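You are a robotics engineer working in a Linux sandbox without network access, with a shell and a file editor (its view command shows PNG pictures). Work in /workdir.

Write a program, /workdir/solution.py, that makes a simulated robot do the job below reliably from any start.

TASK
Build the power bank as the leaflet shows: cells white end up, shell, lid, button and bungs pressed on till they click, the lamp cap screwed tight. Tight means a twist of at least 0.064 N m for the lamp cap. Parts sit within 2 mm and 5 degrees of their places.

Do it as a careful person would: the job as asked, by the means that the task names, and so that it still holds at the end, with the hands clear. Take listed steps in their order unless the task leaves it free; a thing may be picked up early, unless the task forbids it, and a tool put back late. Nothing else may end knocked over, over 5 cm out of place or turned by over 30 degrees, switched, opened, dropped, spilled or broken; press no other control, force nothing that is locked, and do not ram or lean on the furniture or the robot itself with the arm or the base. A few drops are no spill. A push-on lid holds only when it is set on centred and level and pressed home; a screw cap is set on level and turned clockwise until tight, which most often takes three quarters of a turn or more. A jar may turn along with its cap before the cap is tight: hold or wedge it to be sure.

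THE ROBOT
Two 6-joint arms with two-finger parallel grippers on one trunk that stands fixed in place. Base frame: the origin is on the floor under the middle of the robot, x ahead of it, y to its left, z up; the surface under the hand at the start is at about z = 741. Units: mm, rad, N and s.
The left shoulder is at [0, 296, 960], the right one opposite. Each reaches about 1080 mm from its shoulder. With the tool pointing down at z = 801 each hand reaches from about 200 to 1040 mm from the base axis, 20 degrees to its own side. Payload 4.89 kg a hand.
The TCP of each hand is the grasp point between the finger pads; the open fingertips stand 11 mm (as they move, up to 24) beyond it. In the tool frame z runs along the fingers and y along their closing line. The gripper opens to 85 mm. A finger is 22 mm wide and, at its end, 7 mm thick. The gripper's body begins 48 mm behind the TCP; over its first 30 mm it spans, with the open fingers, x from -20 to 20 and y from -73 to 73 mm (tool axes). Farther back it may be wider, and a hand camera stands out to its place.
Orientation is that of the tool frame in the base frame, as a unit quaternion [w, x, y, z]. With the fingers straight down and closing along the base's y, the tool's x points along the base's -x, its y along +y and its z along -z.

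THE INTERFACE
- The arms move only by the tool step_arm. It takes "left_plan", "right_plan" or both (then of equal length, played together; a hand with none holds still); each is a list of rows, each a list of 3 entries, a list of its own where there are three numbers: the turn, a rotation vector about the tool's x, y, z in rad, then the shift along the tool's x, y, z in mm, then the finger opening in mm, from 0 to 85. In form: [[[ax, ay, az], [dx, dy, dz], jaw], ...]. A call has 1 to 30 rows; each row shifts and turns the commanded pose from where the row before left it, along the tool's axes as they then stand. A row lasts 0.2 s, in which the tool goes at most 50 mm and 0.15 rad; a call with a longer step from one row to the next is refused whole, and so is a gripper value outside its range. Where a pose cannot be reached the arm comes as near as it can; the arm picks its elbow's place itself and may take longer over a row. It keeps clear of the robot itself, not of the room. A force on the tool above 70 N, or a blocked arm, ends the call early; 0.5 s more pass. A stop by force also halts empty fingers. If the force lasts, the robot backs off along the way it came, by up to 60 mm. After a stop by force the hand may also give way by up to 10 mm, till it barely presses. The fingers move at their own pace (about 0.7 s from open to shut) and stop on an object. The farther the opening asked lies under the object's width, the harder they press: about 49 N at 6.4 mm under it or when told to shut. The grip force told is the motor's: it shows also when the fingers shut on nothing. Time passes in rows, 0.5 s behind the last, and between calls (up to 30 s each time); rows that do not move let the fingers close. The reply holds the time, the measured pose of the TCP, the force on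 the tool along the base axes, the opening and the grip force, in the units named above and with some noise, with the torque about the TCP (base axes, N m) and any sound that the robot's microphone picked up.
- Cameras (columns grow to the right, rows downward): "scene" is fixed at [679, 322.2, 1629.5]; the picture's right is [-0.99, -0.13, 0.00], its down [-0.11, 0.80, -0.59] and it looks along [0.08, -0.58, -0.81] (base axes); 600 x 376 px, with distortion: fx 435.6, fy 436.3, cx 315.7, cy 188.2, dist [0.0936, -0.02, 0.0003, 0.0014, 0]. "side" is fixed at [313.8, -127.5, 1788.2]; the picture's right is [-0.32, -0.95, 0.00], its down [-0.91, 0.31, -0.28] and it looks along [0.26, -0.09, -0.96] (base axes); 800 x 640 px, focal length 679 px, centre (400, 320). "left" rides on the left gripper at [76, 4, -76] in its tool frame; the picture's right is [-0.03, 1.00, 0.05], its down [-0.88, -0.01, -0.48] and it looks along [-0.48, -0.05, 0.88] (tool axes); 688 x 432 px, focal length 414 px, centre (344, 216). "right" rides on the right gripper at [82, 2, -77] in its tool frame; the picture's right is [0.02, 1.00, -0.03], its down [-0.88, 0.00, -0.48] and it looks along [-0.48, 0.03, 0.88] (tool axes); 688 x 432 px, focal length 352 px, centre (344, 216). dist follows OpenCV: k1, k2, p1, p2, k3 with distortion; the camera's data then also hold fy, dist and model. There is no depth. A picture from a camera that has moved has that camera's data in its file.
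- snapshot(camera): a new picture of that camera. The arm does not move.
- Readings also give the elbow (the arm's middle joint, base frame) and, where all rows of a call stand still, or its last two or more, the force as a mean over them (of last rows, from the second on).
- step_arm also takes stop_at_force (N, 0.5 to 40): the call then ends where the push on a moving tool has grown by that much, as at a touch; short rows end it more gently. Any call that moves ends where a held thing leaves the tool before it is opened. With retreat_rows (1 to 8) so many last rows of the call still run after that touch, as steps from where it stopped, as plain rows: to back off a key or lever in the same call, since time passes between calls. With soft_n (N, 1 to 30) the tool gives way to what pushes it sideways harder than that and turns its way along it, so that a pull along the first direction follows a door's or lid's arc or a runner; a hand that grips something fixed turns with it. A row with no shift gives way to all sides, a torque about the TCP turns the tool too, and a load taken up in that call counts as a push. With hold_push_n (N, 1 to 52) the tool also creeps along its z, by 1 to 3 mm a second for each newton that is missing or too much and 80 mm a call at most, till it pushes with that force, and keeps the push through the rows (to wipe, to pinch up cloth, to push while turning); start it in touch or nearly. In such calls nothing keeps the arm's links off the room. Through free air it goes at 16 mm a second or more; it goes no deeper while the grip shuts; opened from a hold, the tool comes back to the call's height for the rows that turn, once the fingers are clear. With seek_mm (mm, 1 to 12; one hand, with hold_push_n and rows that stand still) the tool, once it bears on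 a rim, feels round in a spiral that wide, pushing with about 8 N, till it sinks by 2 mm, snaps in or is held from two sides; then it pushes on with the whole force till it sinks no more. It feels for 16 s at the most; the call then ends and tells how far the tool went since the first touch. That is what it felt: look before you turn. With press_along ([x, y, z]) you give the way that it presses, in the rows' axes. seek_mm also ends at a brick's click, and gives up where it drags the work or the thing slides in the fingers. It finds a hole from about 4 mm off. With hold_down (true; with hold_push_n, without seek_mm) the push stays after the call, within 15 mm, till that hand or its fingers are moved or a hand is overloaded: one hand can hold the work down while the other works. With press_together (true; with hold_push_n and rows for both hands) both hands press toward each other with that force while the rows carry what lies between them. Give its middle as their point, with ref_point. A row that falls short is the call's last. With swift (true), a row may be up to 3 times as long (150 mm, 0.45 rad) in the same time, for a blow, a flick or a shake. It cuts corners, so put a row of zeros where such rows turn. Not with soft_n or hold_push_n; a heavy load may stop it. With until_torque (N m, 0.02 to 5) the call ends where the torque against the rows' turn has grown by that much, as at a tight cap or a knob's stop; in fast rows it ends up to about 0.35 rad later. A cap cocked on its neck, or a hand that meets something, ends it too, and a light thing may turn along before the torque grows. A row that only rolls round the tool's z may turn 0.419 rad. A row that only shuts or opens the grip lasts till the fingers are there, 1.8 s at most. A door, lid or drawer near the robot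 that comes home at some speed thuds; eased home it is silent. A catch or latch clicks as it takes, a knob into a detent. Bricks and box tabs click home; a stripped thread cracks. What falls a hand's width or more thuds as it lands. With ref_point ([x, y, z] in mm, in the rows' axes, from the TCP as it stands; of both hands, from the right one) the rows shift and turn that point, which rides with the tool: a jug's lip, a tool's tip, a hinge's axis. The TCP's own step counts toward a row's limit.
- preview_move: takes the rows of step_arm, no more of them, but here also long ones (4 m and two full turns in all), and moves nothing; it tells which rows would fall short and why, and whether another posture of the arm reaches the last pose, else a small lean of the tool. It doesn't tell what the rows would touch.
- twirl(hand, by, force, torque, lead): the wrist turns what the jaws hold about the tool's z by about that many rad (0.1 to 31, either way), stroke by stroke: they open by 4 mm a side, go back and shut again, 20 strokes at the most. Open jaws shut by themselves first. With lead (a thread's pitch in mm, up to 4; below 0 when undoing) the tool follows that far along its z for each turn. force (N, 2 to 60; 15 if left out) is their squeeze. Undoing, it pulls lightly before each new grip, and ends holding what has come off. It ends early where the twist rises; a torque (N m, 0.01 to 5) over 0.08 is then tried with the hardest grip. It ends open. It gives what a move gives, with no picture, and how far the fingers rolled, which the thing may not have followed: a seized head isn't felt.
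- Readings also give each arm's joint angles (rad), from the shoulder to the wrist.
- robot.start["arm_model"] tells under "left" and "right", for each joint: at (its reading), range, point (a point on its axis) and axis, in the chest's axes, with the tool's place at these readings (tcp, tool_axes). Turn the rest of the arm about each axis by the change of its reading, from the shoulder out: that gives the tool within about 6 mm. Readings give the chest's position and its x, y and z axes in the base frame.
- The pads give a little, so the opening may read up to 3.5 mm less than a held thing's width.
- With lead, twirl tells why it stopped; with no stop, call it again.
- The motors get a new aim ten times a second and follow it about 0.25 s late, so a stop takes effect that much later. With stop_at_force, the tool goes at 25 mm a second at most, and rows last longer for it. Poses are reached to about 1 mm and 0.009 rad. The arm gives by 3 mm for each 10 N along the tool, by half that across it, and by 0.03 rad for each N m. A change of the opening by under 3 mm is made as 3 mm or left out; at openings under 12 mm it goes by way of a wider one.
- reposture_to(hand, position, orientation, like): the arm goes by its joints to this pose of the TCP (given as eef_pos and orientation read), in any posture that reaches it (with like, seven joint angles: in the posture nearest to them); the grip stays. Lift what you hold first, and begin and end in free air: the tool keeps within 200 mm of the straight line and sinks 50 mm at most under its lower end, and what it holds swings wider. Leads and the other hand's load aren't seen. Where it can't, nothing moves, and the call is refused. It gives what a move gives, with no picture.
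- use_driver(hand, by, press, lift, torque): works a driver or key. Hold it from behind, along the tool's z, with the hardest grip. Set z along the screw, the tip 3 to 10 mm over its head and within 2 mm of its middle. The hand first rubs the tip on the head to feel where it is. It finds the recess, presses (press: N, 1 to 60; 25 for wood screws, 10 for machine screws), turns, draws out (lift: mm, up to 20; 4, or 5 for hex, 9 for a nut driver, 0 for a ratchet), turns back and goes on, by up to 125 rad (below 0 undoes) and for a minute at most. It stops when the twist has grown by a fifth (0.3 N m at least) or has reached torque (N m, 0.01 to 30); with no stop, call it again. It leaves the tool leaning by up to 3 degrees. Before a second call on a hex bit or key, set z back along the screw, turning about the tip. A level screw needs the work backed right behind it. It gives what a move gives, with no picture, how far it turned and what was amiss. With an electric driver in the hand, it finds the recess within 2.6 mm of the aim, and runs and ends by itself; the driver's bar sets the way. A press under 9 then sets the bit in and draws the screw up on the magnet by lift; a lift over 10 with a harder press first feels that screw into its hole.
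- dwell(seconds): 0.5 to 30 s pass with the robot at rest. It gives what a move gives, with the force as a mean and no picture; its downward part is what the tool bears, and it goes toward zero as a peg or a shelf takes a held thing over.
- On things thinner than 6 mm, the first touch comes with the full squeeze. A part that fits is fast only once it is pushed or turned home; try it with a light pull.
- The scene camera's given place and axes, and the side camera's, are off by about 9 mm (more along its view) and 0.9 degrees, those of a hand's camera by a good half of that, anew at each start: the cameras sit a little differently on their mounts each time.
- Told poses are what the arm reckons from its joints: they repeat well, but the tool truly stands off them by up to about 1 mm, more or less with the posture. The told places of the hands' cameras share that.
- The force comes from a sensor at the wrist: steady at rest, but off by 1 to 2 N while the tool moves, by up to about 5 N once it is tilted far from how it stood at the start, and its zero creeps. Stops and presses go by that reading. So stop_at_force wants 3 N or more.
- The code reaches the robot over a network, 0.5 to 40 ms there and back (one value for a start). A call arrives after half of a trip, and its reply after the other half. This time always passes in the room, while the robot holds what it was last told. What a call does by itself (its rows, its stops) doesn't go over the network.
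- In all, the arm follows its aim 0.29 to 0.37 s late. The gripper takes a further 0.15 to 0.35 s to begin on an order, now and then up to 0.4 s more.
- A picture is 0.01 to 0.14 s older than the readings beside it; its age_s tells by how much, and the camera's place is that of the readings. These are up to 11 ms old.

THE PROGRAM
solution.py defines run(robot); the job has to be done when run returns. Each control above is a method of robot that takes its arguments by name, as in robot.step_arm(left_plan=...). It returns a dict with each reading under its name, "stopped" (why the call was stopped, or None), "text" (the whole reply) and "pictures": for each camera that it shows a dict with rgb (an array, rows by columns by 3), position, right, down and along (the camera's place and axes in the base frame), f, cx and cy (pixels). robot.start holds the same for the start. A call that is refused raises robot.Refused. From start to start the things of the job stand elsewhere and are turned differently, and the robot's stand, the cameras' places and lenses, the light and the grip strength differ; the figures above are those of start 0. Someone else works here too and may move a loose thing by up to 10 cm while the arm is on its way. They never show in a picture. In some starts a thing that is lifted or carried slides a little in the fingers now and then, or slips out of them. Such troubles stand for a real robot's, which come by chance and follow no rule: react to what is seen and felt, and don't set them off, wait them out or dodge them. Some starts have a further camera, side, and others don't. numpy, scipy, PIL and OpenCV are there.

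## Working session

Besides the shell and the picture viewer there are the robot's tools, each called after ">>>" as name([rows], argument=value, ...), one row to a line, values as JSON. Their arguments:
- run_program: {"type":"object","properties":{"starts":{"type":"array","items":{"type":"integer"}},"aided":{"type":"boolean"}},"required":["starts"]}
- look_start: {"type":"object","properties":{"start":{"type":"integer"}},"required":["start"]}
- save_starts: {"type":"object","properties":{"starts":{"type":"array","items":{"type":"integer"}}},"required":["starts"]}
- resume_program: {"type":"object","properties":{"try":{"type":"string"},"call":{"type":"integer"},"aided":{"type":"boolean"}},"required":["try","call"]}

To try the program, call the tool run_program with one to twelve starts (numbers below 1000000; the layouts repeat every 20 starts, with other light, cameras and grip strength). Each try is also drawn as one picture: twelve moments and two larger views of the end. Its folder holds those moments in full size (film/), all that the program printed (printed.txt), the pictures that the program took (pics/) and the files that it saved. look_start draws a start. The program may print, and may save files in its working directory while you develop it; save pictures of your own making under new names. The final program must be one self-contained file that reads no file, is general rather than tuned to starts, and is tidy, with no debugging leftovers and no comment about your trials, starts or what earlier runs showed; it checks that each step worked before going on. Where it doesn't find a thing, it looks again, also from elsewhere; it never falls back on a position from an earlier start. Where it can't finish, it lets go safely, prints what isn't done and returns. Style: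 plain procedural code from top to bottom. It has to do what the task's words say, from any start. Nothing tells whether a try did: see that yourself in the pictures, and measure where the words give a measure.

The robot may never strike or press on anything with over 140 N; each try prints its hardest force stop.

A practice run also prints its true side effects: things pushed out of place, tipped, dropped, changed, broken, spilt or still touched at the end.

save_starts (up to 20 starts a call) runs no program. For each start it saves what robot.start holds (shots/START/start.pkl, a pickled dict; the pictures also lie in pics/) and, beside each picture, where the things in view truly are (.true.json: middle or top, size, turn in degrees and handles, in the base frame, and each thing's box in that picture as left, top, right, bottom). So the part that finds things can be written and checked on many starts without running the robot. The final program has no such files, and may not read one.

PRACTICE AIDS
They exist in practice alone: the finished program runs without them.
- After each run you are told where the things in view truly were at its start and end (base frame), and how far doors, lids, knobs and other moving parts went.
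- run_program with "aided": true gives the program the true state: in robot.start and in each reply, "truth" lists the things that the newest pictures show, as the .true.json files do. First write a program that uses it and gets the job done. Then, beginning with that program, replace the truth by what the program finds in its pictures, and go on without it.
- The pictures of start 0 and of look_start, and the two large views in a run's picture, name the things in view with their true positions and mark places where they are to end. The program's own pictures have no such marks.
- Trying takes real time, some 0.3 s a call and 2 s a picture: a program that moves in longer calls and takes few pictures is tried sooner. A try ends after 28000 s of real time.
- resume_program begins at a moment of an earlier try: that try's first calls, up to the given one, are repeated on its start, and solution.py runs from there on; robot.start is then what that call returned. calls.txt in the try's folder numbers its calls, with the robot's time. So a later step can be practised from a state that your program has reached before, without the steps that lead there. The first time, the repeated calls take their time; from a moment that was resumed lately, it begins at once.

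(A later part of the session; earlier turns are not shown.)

View /workdir/dev/side_0.png

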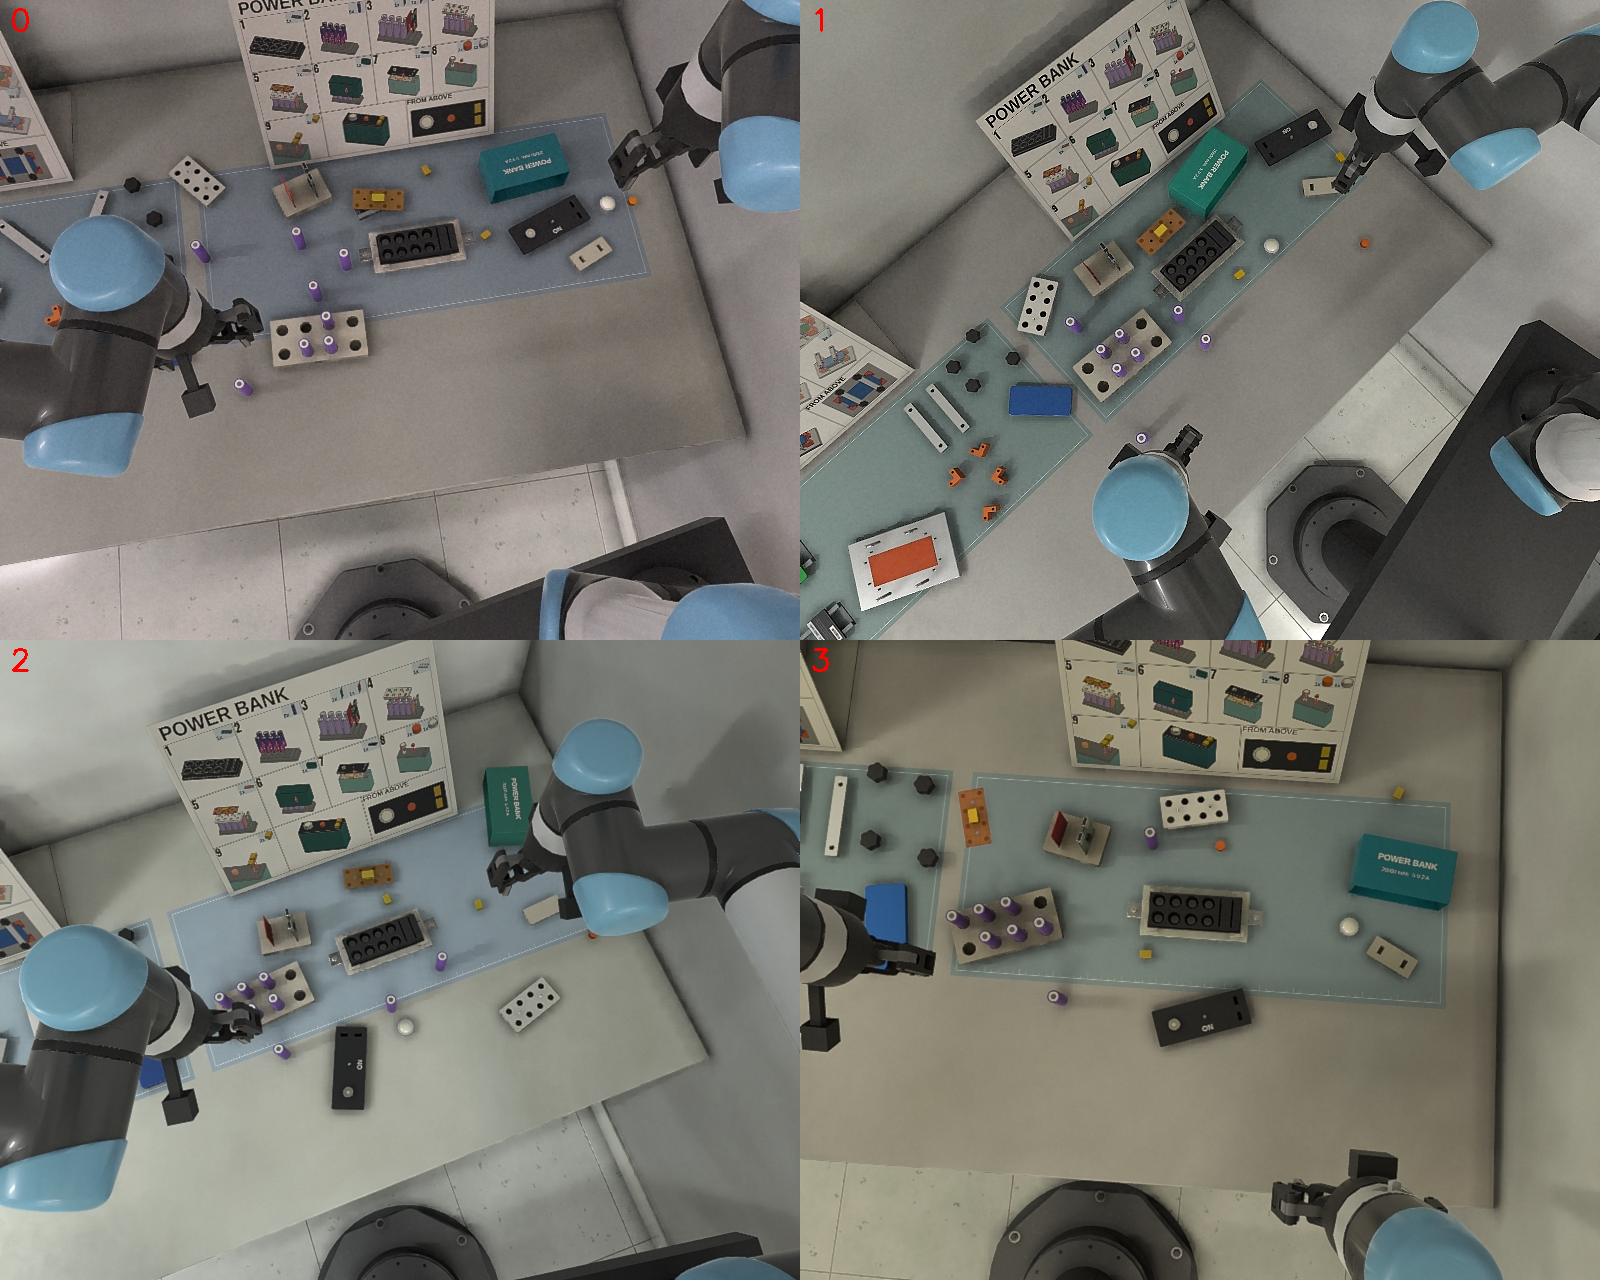

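View /workdir/dev/side_4.png

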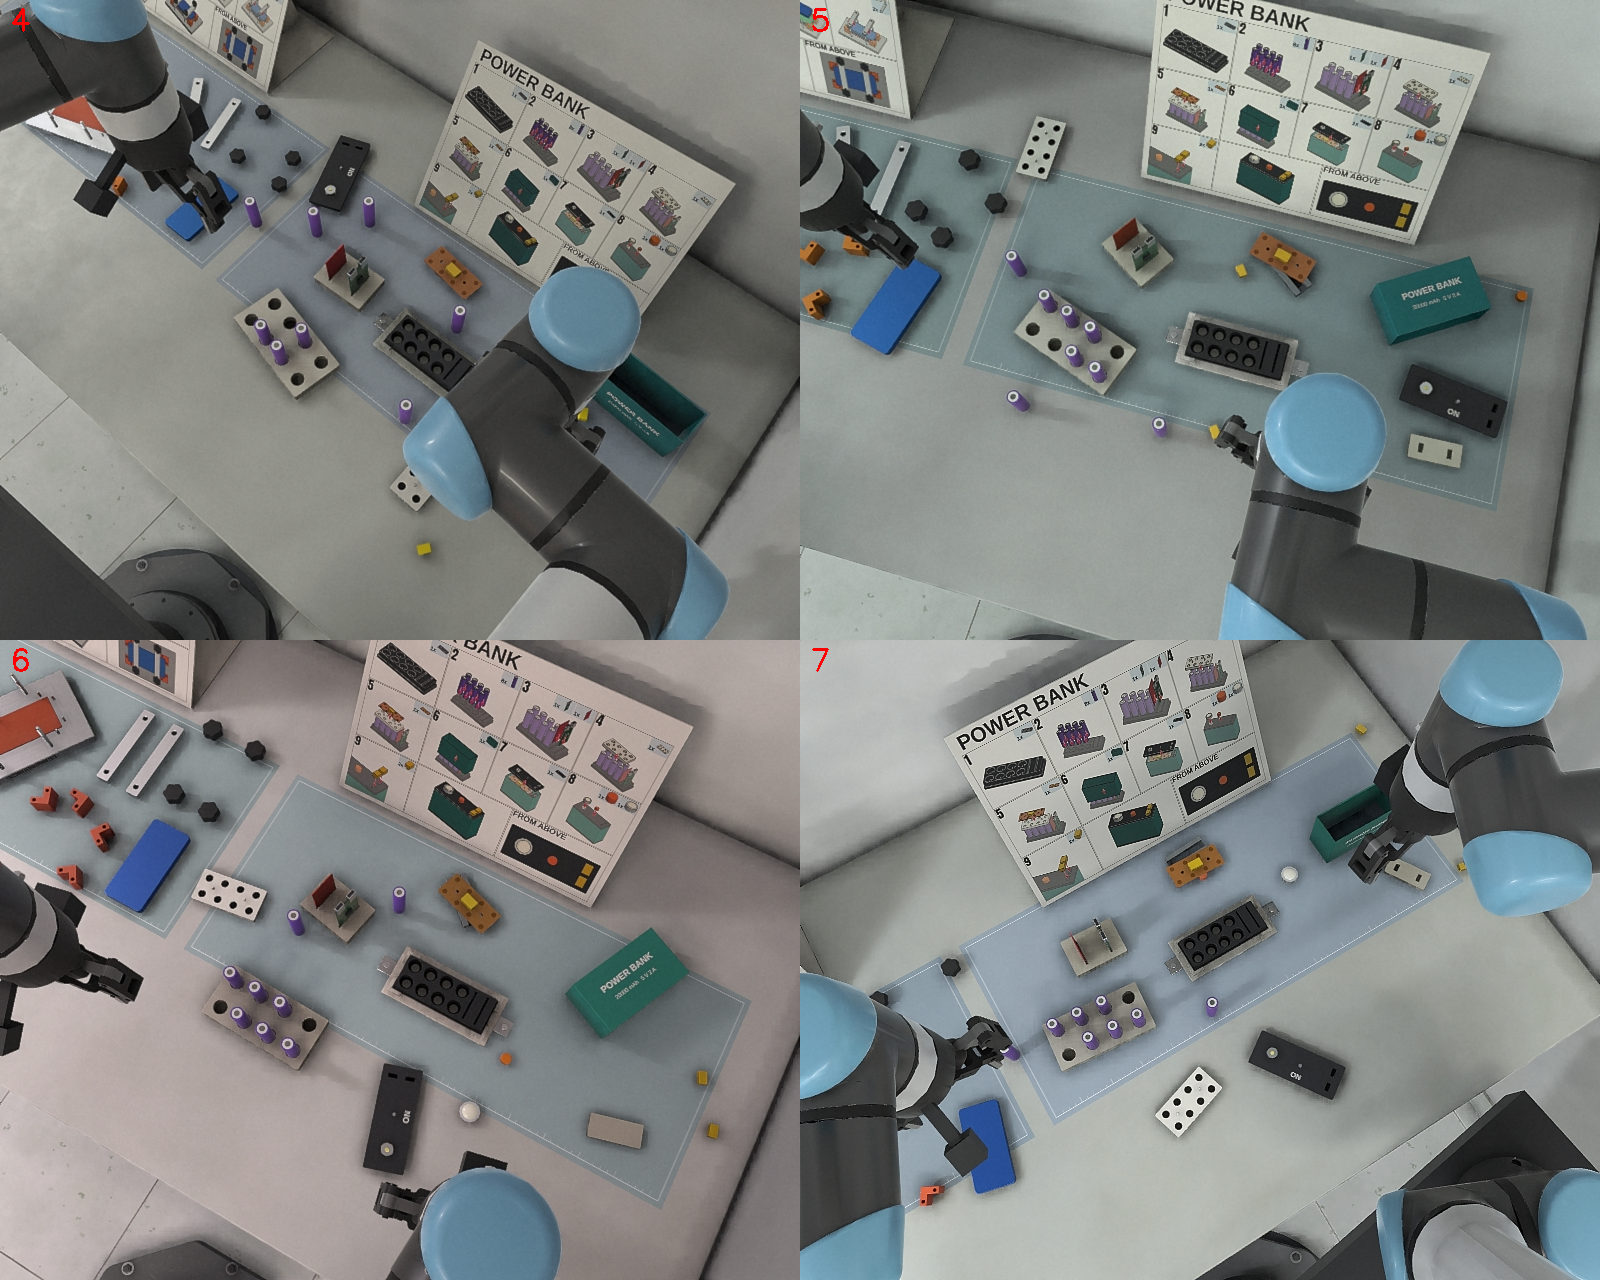

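View /workdir/dev/side_8.png

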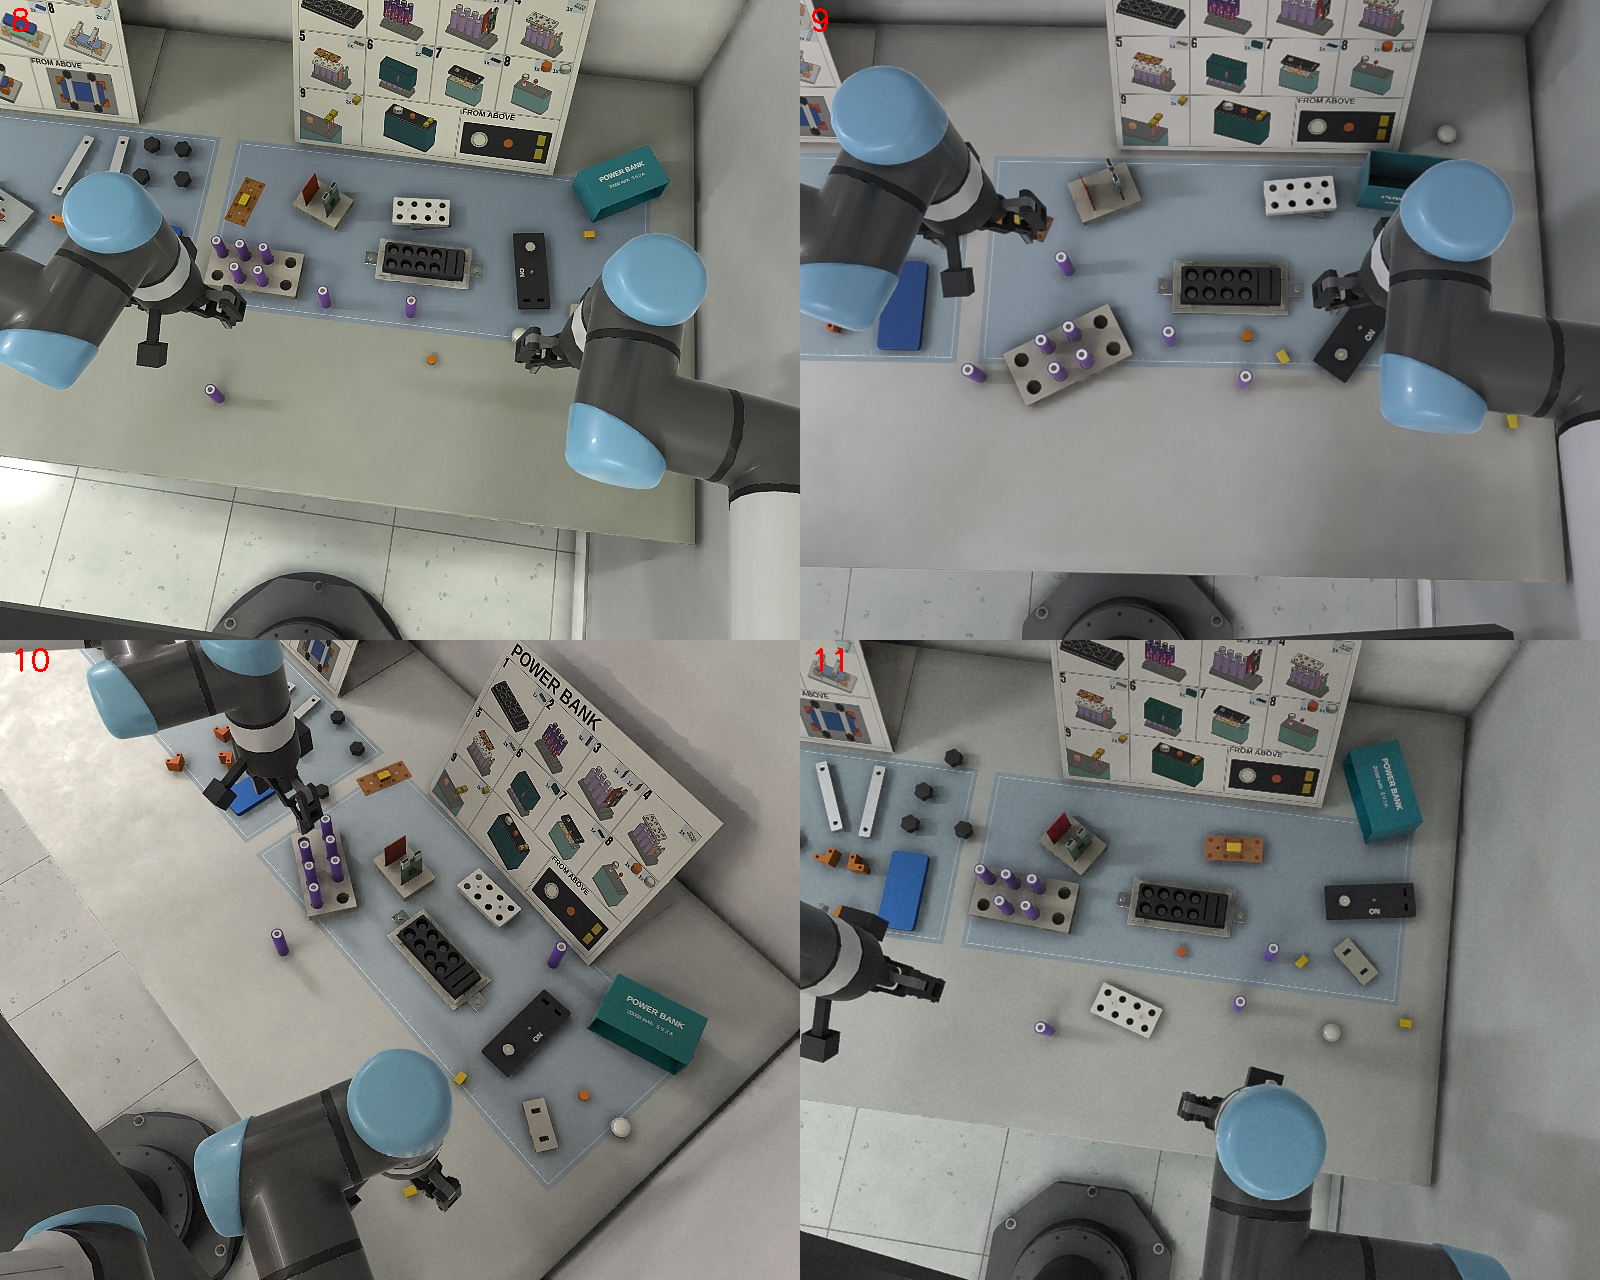

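View /workdir/dev/side_12.png

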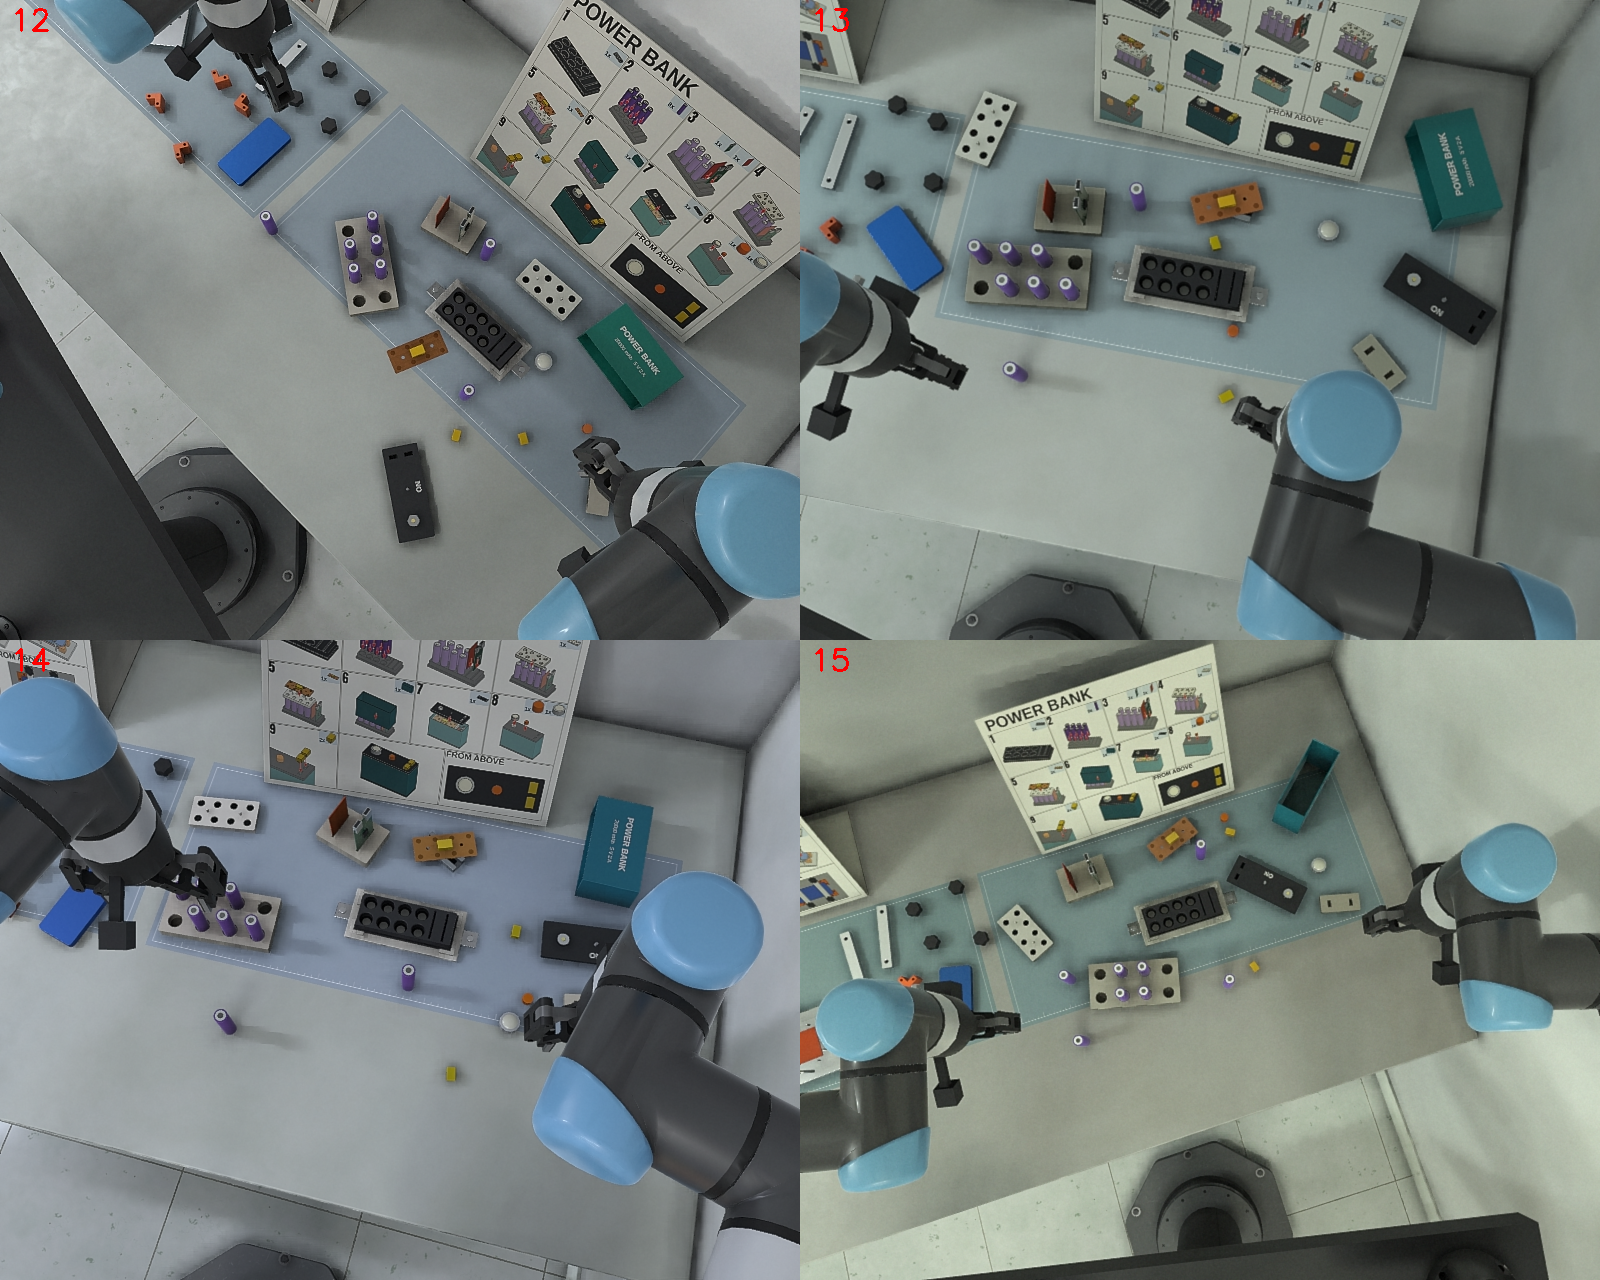

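View /workdir/dev/side_16.png

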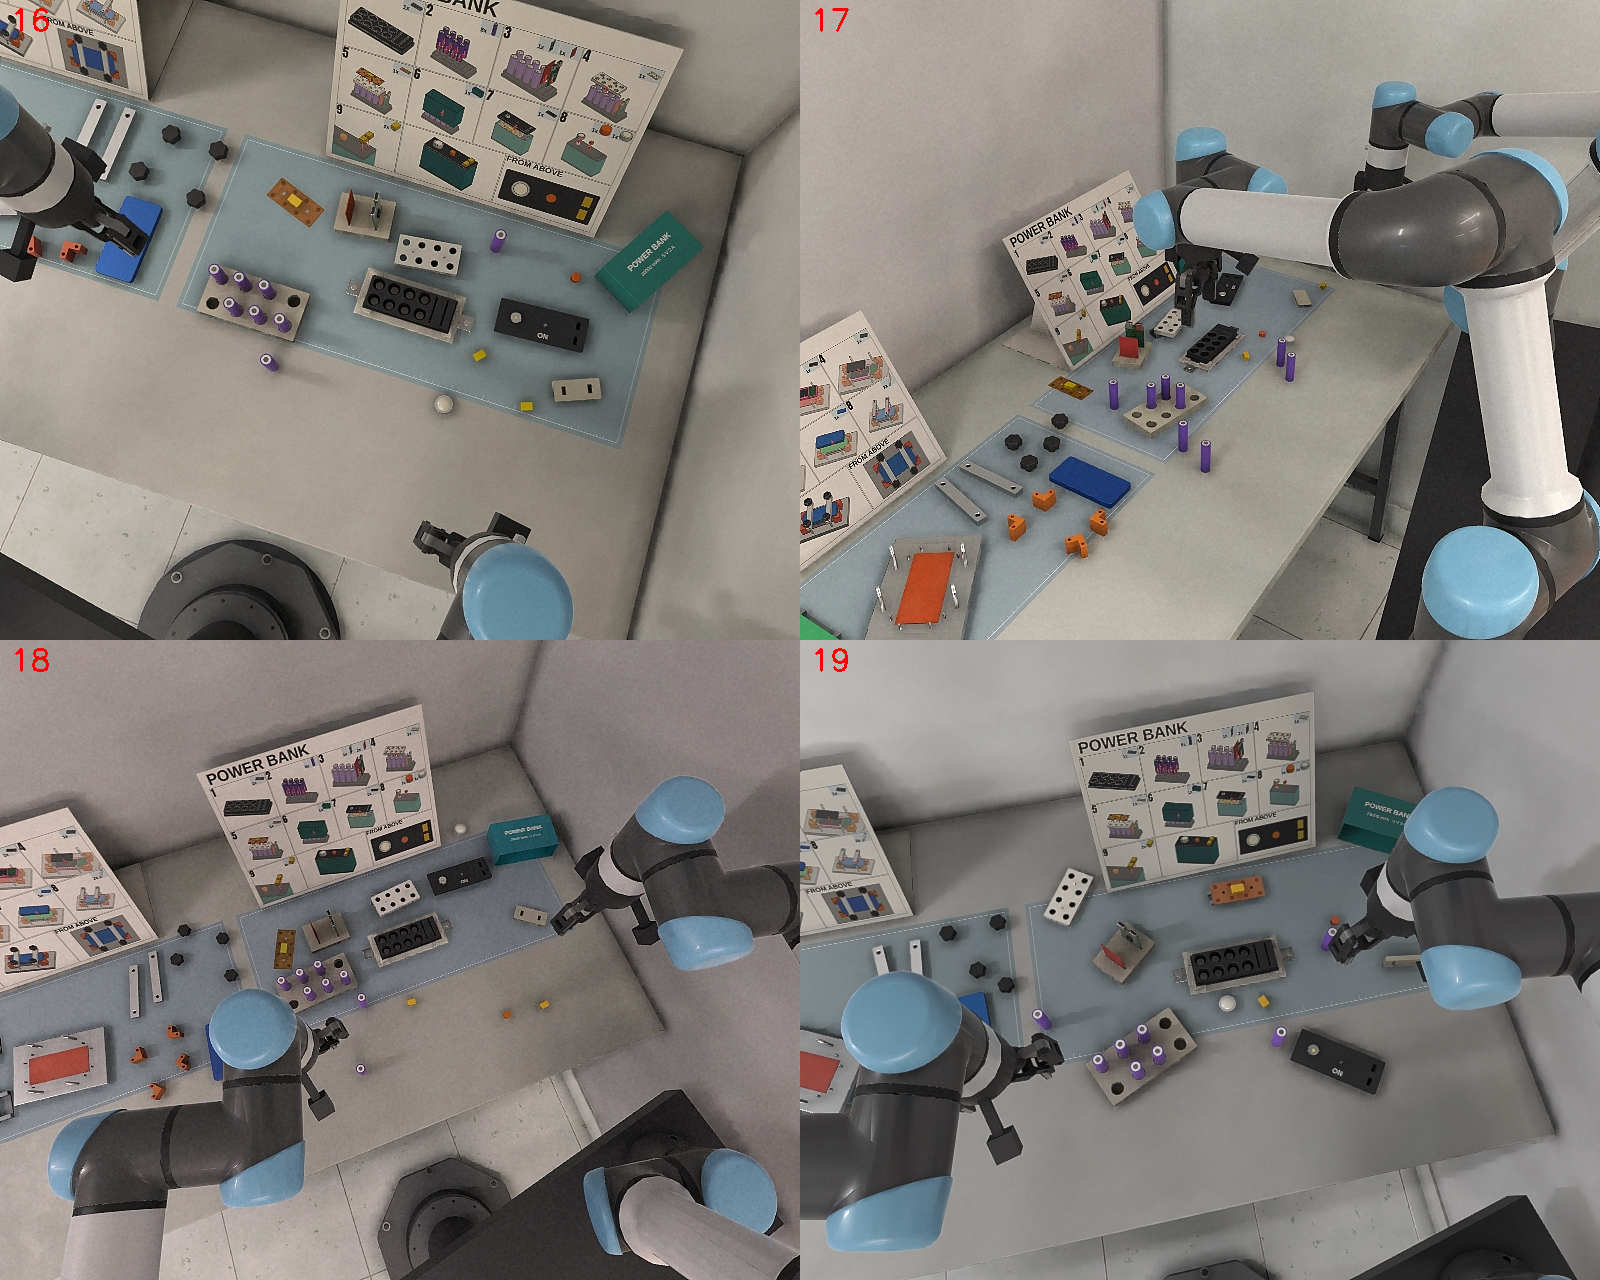

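```bash
cd /workdir; cat > dev/lib0.py <<'E'
import numpy as np, cv2, pickle, time
from scipy.spatial.transform import Rotation as Rot
S={}
def rotz(a): return Rot.from_rotvec([0,0,a]).as_matrix()
def roty(a): return Rot.from_rotvec([0,a,0]).as_matrix()
def rotx(a): return Rot.from_rotvec([a,0,0]).as_matrix()
DOWN=np.diag([-1.,1,-1])
def pose(h):
    r=S['last']; q=r[h+'_orientation']
    return np.array(r[h+'_eef_pos'],float), Rot.from_quat([q[1],q[2],q[3],q[0]]).as_matrix()
def rows(p0,R0,p1,R1,jaw,step=45,turn=0.14):
    w=Rot.from_matrix(R0.T@R1).as_rotvec()
    n=max(1,int(np.ceil(max(np.linalg.norm(p1-p0)/step,np.linalg.norm(w)/turn))))
    out=[];R=R0
    for i in range(n):
        out.append([list(w/n),list(R.T@(p1-p0)/n),jaw]); R=R@Rot.from_rotvec(w/n).as_matrix()
    return [[[float(x) for x in a],[float(x) for x in b],float(c)] for a,b,c in out]
def move(h,p,R=None,jaw=None,step=45,turn=0.14,**kw):
    p0,R0=pose(h)
    if R is None: R=R0
    if jaw is not None: S[h]=jaw
    rs=rows(p0,R0,np.array(p,float),R,S.get(h,85),step,turn)
    for i in range(0,len(rs),30):
        S['last']=S['robot'].step_arm(**{h+'_plan':rs[i:i+30]},**kw)
    p1,R1=pose(h)
    print(h,'to',np.round(p,1),'err',np.round(p1-p,1),np.round(Rot.from_matrix(R1@R.T).as_rotvec(),3),S['last']['stopped'],S['last'][h+'_force'],list(S['last']['pictures']))
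    return S['last']
def camrel(h):
    c=S['robot'].start['pictures'][h]; r=S['robot'].start; q=r[h+'_orientation']
    R=Rot.from_quat([q[1],q[2],q[3],q[0]]).as_matrix()
    return R.T@(c['position']-np.array(r[h+'_eef_pos'])), R.T@np.array([c['right'],c['down'],c['along']]).T
def snap(h,name):
    r=S['robot'].snapshot(camera=h)
    c=r['pictures'][h]
    cv2.imwrite(name+'.png',c['rgb'][:,:,::-1])
    pickle.dump(dict(r),open(name+'.pkl','wb'))
    return r
def look(h,target,dist,R,name):
    t,C=camrel(h)
    p=np.array(target)-dist*(R@C[:,2])-R@t
    move(h,p,R)
    return snap(h,name)
def start(robot):
    S['robot']=robot; S['last']=robot.start
E
python3 - <<'E'
import pickle,numpy as np
d=pickle.load(open('/workdir/shots/0/start.pkl','rb'))
c=d['pictures']['side']
def bp(u,v,z):
    r=c['along']+(u-c['cx'])/c['f']*c['right']+(v-c['cy'])/c['f']*c['down']
    return c['position']+r*(z-c['position'][2])/r[2]
print(bp(268,168,741),bp(493,135,741),bp(417,244,755),bp(486,234,745),bp(426,170,745),bp(590,254,750),bp(607,203,750))
E
cat dev/lib0.py - > solution.py <<'E'
def run(robot):
    start(robot)
    print(robot.start.get('truth'))
    h='right'
    move('left',[500,250,1080],DOWN)
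    R=roty(-0.45)@DOWN
    look(h,[985,-260,860],380,R,'leaf_all')
    print(S['last']['text'])
    k=0
    for (x,z) in ((1020,920),(970,840),(945,790)):
        for y in (-160,-340):
            look(h,[x,y,z],215,R,'leaf_%d'%k);k+=1
    move(h,[700,-300,1000],DOWN)
    R=roty(0.5)@DOWN
    look(h,[718,-285,755],200,R,'holder_top')
    look(h,[718,-285,755],170,DOWN,'holder_obl')
    move(h,[700,-300,950],DOWN)
    look(h,[857,-137,780],190,DOWN,'board')
    look(h,[805,-255,757],170,DOWN,'plate')
    move(h,[700,-400,950],DOWN)
    look(h,[773,-500,767],200,roty(-0.5)@DOWN,'shell')
    look(h,[671,-560,750],190,DOWN,'lid')
    move(h,[700,-400,950],DOWN)
E
```

```text
[926.7380876  -98.51778713 741.        ] [ 861.25620038 -486.25028495  741.        ] [ 706.53464596 -291.55677575  755.        ] [ 690.04840783 -407.25951425  745.        ] [ 833.34782761 -352.53332926  745.        ] [ 600.07879378 -554.23357915  750.        ] [ 674.91201806 -617.37448688  750.        ]
```

>>> run_program(starts=[0], aided=true)

```text
start 0: the program ran to its end; ended at 34 s after 31 calls; force stops 0; side effects: none; picture: runs/003_start0/film.png
truly, at the start (base frame, mm): purple cell middle [566.0, 39.0, 771.0], turned -180.0 degrees; purple cell middle [801.0, 46.0, 771.0], turned -39.0 degrees; purple cell middle [592.0, -69.0, 775.0], turned 75.0 degrees; purple cell middle [772.0, -110.0, 771.0], turned 72.0 degrees; purple cell middle [585.0, -105.0, 775.0], turned 30.0 degrees; purple cell middle [623.0, -113.0, 775.0], turned -60.0 degrees; purple cell middle [677.0, -109.0, 771.0], turned 151.0 degrees; purple cell middle [713.0, -169.0, 771.0], turned 116.0 degrees; fibre divider middle [855.0, -117.0, 774.0], turned -82.0 degrees; charging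 board middle [860.0, -157.0, 779.0], turned -82.0 degrees; cell spacer middle [939.0, 24.0, 749.0], turned -150.0 degrees; contact plate middle [805.0, -255.0, 757.0], turned -111.0 degrees; case shell middle [773.0, -500.0, 767.0], turned -93.0 degrees; case lid middle [671.0, -510.0, 749.0], turned -80.0 degrees; lamp cap middle [674.0, -616.0, 748.0], turned -78.0 degrees; button cap middle [666.0, -659.0, 746.0], turned -118.0 degrees
truly, at the end (base frame, mm): purple cell middle [566.0, 39.0, 771.0], turned -180.0 degrees; purple cell middle [801.0, 46.0, 771.0], turned -39.0 degrees; purple cell middle [592.0, -69.0, 775.0], turned 75.0 degrees; purple cell middle [772.0, -110.0, 771.0], turned 72.0 degrees; purple cell middle [585.0, -105.0, 775.0], turned 30.0 degrees; purple cell middle [623.0, -113.0, 775.0], turned -60.0 degrees; purple cell middle [677.0, -109.0, 771.0], turned 151.0 degrees; purple cell middle [713.0, -169.0, 771.0], turned 116.0 degrees; fibre divider middle [855.0, -117.0, 774.0], turned -82.0 degrees; charging board middle [860.0, -157.0, 779.0], turned -82.0 degrees; cell spacer middle [939.0, 24.0, 749.0], turned -150.0 degrees; contact plate middle [805.0, -255.0, 757.0], turned -111.0 degrees; case shell middle [773.0, -500.0, 767.0], turned -93.0 degrees; case lid middle [671.0, -510.0, 749.0], turned -80.0 degrees; lamp cap middle [674.0, -616.0, 748.0], turned -78.0 degrees; button cap middle [666.0, -659.0, 746.0], turned -118.0 degrees
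.004 -0.002  0.   ] None [0.3, -1.0, 0.1] []
right to [ 783.4 -274.6 1048. ] err [-0.1  0.2  0.2] [-0.001  0.007  0.004] None [-0.7, -0.6, -0.3] []
time_s: 4.2
left_eef_pos: [499.5, 250.4, 1079.9]
left_orientation: [0.0, 0.0, 1.0, 0.0]
left_force: [0.2, -0.8, 0.0]
left_moment: [0.13, 0.03, 0.01]
left_opening: 85.2
left_grasp_force: 0.1
left_joint angles: [0.08, -0.084, 0.0, 1.812, 1.73, 1.571, 0.08]
left_elbow: [23.8, 416.1, 1384.0]
right_eef_pos: [783.3, -274.4, 1048.2]
right_orientation: [0.22, -0.002, 0.976, 0.0]
right_force: [-0.7, -0.6, -0.3]
right_moment: [0.1, -0.13, 0.07]
right_opening: 85.2
right_grasp_force: 0.0
right_joint angles: [0.017, 0.389, 0.0, 1.517, 2.349, 1.578, 0.012]
right_elbow: [220.8, -409.9, 1353.0]
right joints allow a turn about the tool's z of: [2.967, -2.967]
chest position: [-0.0, 0.0, 959.9]
chest axes: [[1.0, 0.0001, 0.0], [-0.0001, 1.0, -0.0001], [0.0, 0.0001, 1.0]]
right to [ 952.3 -169.2 1011.8] err [-0.5 -0.9  0.8] [-0.     0.     0.002] None [-0.5, -0.1, 0.2] []
right to [ 952.3 -349.2 1011.8] err [-0.2 -0.   0. ] [ 0.001 -0.004 -0.004] None [-0.7, 0.5, -0.3] []
right to [ 902.3 -169.2  931.8] err [ 0.6 -0.7 -0.6] [-0.001 -0.004 -0.006] None [-0.9, 0.1, -0.6] []
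right to [ 902.3 -349.2  931.8] err [0.9 1.8 0.1] [-0.001  0.002  0.004] None [-0.7, -0.1, -1.2] []
right to [ 877.3 -169.2  881.8] err [-0.4 -0.9  0.1] [0.001 0.002 0.006] None [0.2, -0.1, -0.6] []
right to [ 877.3 -349.2  881.8] err [-0.2 -0.3  0.3] [-0.001 -0.006 -0.004] None [-1.2, 0.6, -0.2] []
right to [ 700 -300 1000] err [0.2 0.4 0.5] [0.004 0.002 0.   ] None [0.7, -0.6, -0.2] []
right to [ 753.2 -293.7  848.4] err [-0.6 -0.4 -0.3] [-0.002  0.005  0.   ] None [1.7, -0.8, 0.7] []
right to [ 718.4 -292.7  827.5] err [ 0.6 -0.5  0.7] [-0.004 -0.002 -0.002] None [0.9, -0.2, -0.1] []
right to [ 700 -300  950] err [-0.5  0.   0.1] [-0.002 -0.002 -0.002] None [0.3, -0.4, -0.8] []
right to [ 847.9 -145.4  870.1] err [-0.8  0.9  0. ] [0.004 0.    0.006] None [0.1, -0.3, -0.3] []
right to [ 805.4 -262.7  829.5] err [0.9 1.2 0.4] [ 0.004 -0.004 -0.002] None [0.7, -0.6, -0.4] []
right to [ 700 -400  950] err [0.5 0.3 0.4] [-0.004  0.006  0.   ] None [0.0, -0.1, -0.9] []
right to [ 713.4 -508.7  847.1] err [-0.5 -0.6  0.3] [ 0.002 -0.001  0.   ] None [-0.4, 1.1, -0.3] []
right to [ 661.9 -568.4  840.1] err [ 0.1 -0.4 -0.2] [ 0.002 -0.002  0.002] None [0.4, -0.4, -0.1] []
right to [ 700 -400  950] err [ 0.9  0.  -0.4] [-0.002  0.     0.002] None [0.5, -1.2, -0.7] []
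```

```bash
cd /workdir; ls runs/003_start0 runs/003_start0/*/ | head -80; cat runs/003_start0/calls.txt | head; head -c 600 runs/003_start0/printed.txt
cat > dev/tile.py <<'E'
import cv2, numpy as np, sys
out=sys.argv[1]; cols=int(sys.argv[2]); sc=float(sys.argv[3])
ims=[]
for f in sys.argv[4:]:
    crop=None
    if ':' in f:
        f,c=f.split(':'); crop=[int(x) for x in c.split(',')]
    im=cv2.imread(f)
    if crop: im=im[crop[1]:crop[3],crop[0]:crop[2]]
    im=cv2.resize(im,None,fx=sc,fy=sc,interpolation=cv2.INTER_CUBIC if sc>1 else cv2.INTER_AREA)
    cv2.putText(im,f.split('/')[-1][:-4],(4,14),0,0.45,(0,255,255),1)
    ims.append(im)
H=max(i.shape[0] for i in ims);W=max(i.shape[1] for i in ims)
ims=[cv2.copyMakeBorder(i,0,H-i.shape[0],0,W-i.shape[1],0) for i in ims]
while len(ims)%cols: ims.append(ims[0]*0)
cv2.imwrite(out,np.vstack([np.hstack(ims[j:j+cols]) for j in range(0,len(ims),cols)]))
E
cd runs/003_start0; python3 ../../dev/tile.py /workdir/dev/v.png 2 1.1 leaf_0.png leaf_1.png leaf_2.png leaf_3.png leaf_4.png leaf_5.png; python3 ../../dev/tile.py /workdir/dev/v2.png 2 1.1 holder_top.png holder_obl.png board.png plate.png shell.png lid.png
```

```text
runs/003_start0:
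board.pkl
board.png
calls.txt
film
film.png
holder_obl.pkl
holder_obl.png
holder_top.pkl
holder_top.png
leaf_0.pkl
leaf_0.png
leaf_1.pkl
leaf_1.png
leaf_2.pkl
leaf_2.png
leaf_3.pkl
leaf_3.png
leaf_4.pkl
leaf_4.png
leaf_5.pkl
leaf_5.png
leaf_all.pkl
leaf_all.png
lid.pkl
lid.png
pics
plate.pkl
plate.png
printed.txt
shell.pkl
shell.png
solution.py

runs/003_start0/film/:
00_0s.png
01_6s.png
02_6s.png
03_12s.png
04_12s.png
05_18s.png
06_18s.png
07_25s.png
08_25s.png
09_31s.png
10_31s.png
11_34s.png

runs/003_start0/pics/:
000_left.json
000_left.png
000_right.json
000_right.png
000_scene.json
000_scene.png
000_side.json
000_side.png
003_right.json
003_right.png
006_right.json
006_right.png
008_right.json
008_right.png
010_right.json
010_right.png
013_right.json
013_right.png
015_right.json
015_right.png
017_right.json
017_right.png
021_right.json
021_right.png
023_right.json
023_right.png
027_right.json
027_right.png
029_right.json
029_right.png
033_right.json
1 1.9 s step_arm
2 4.2 s step_arm
3 4.2 s snapshot
4 5.9 s step_arm
5 5.9 s snapshot
6 7.4 s step_arm
7 7.4 s snapshot
8 10.1 s step_arm
9 10.1 s snapshot
10 12.5 s step_arm
[{'name': 'purple cell', 'centre': [566.0, 39.0, 771.0], 'size': [17.0, 17.0, 60.0], 'yaw': -180.0, 'tilt': 0, 'foot_top_z': [741.0, 802.0]}, {'name': 'purple cell', 'centre': [801.0, 46.0, 771.0], 'size': [17.0, 17.0, 60.0], 'yaw': -39.0, 'tilt': 0, 'foot_top_z': [741.0, 802.0]}, {'name': 'purple cell', 'centre': [592.0, -69.0, 775.0], 'size': [17.0, 17.0, 60.0], 'yaw': 75.0, 'tilt': 0, 'foot_top_z': [745.0, 805.0]}, {'name': 'purple cell', 'centre': [772.0, -110.0, 771.0], 'size': [17.0, 17.0, 60.0], 'yaw': 72.0, 'tilt': 0, 'foot_top_z': [741.0, 802.0]}, {'name': 'purple cell', 'centre': [58
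```

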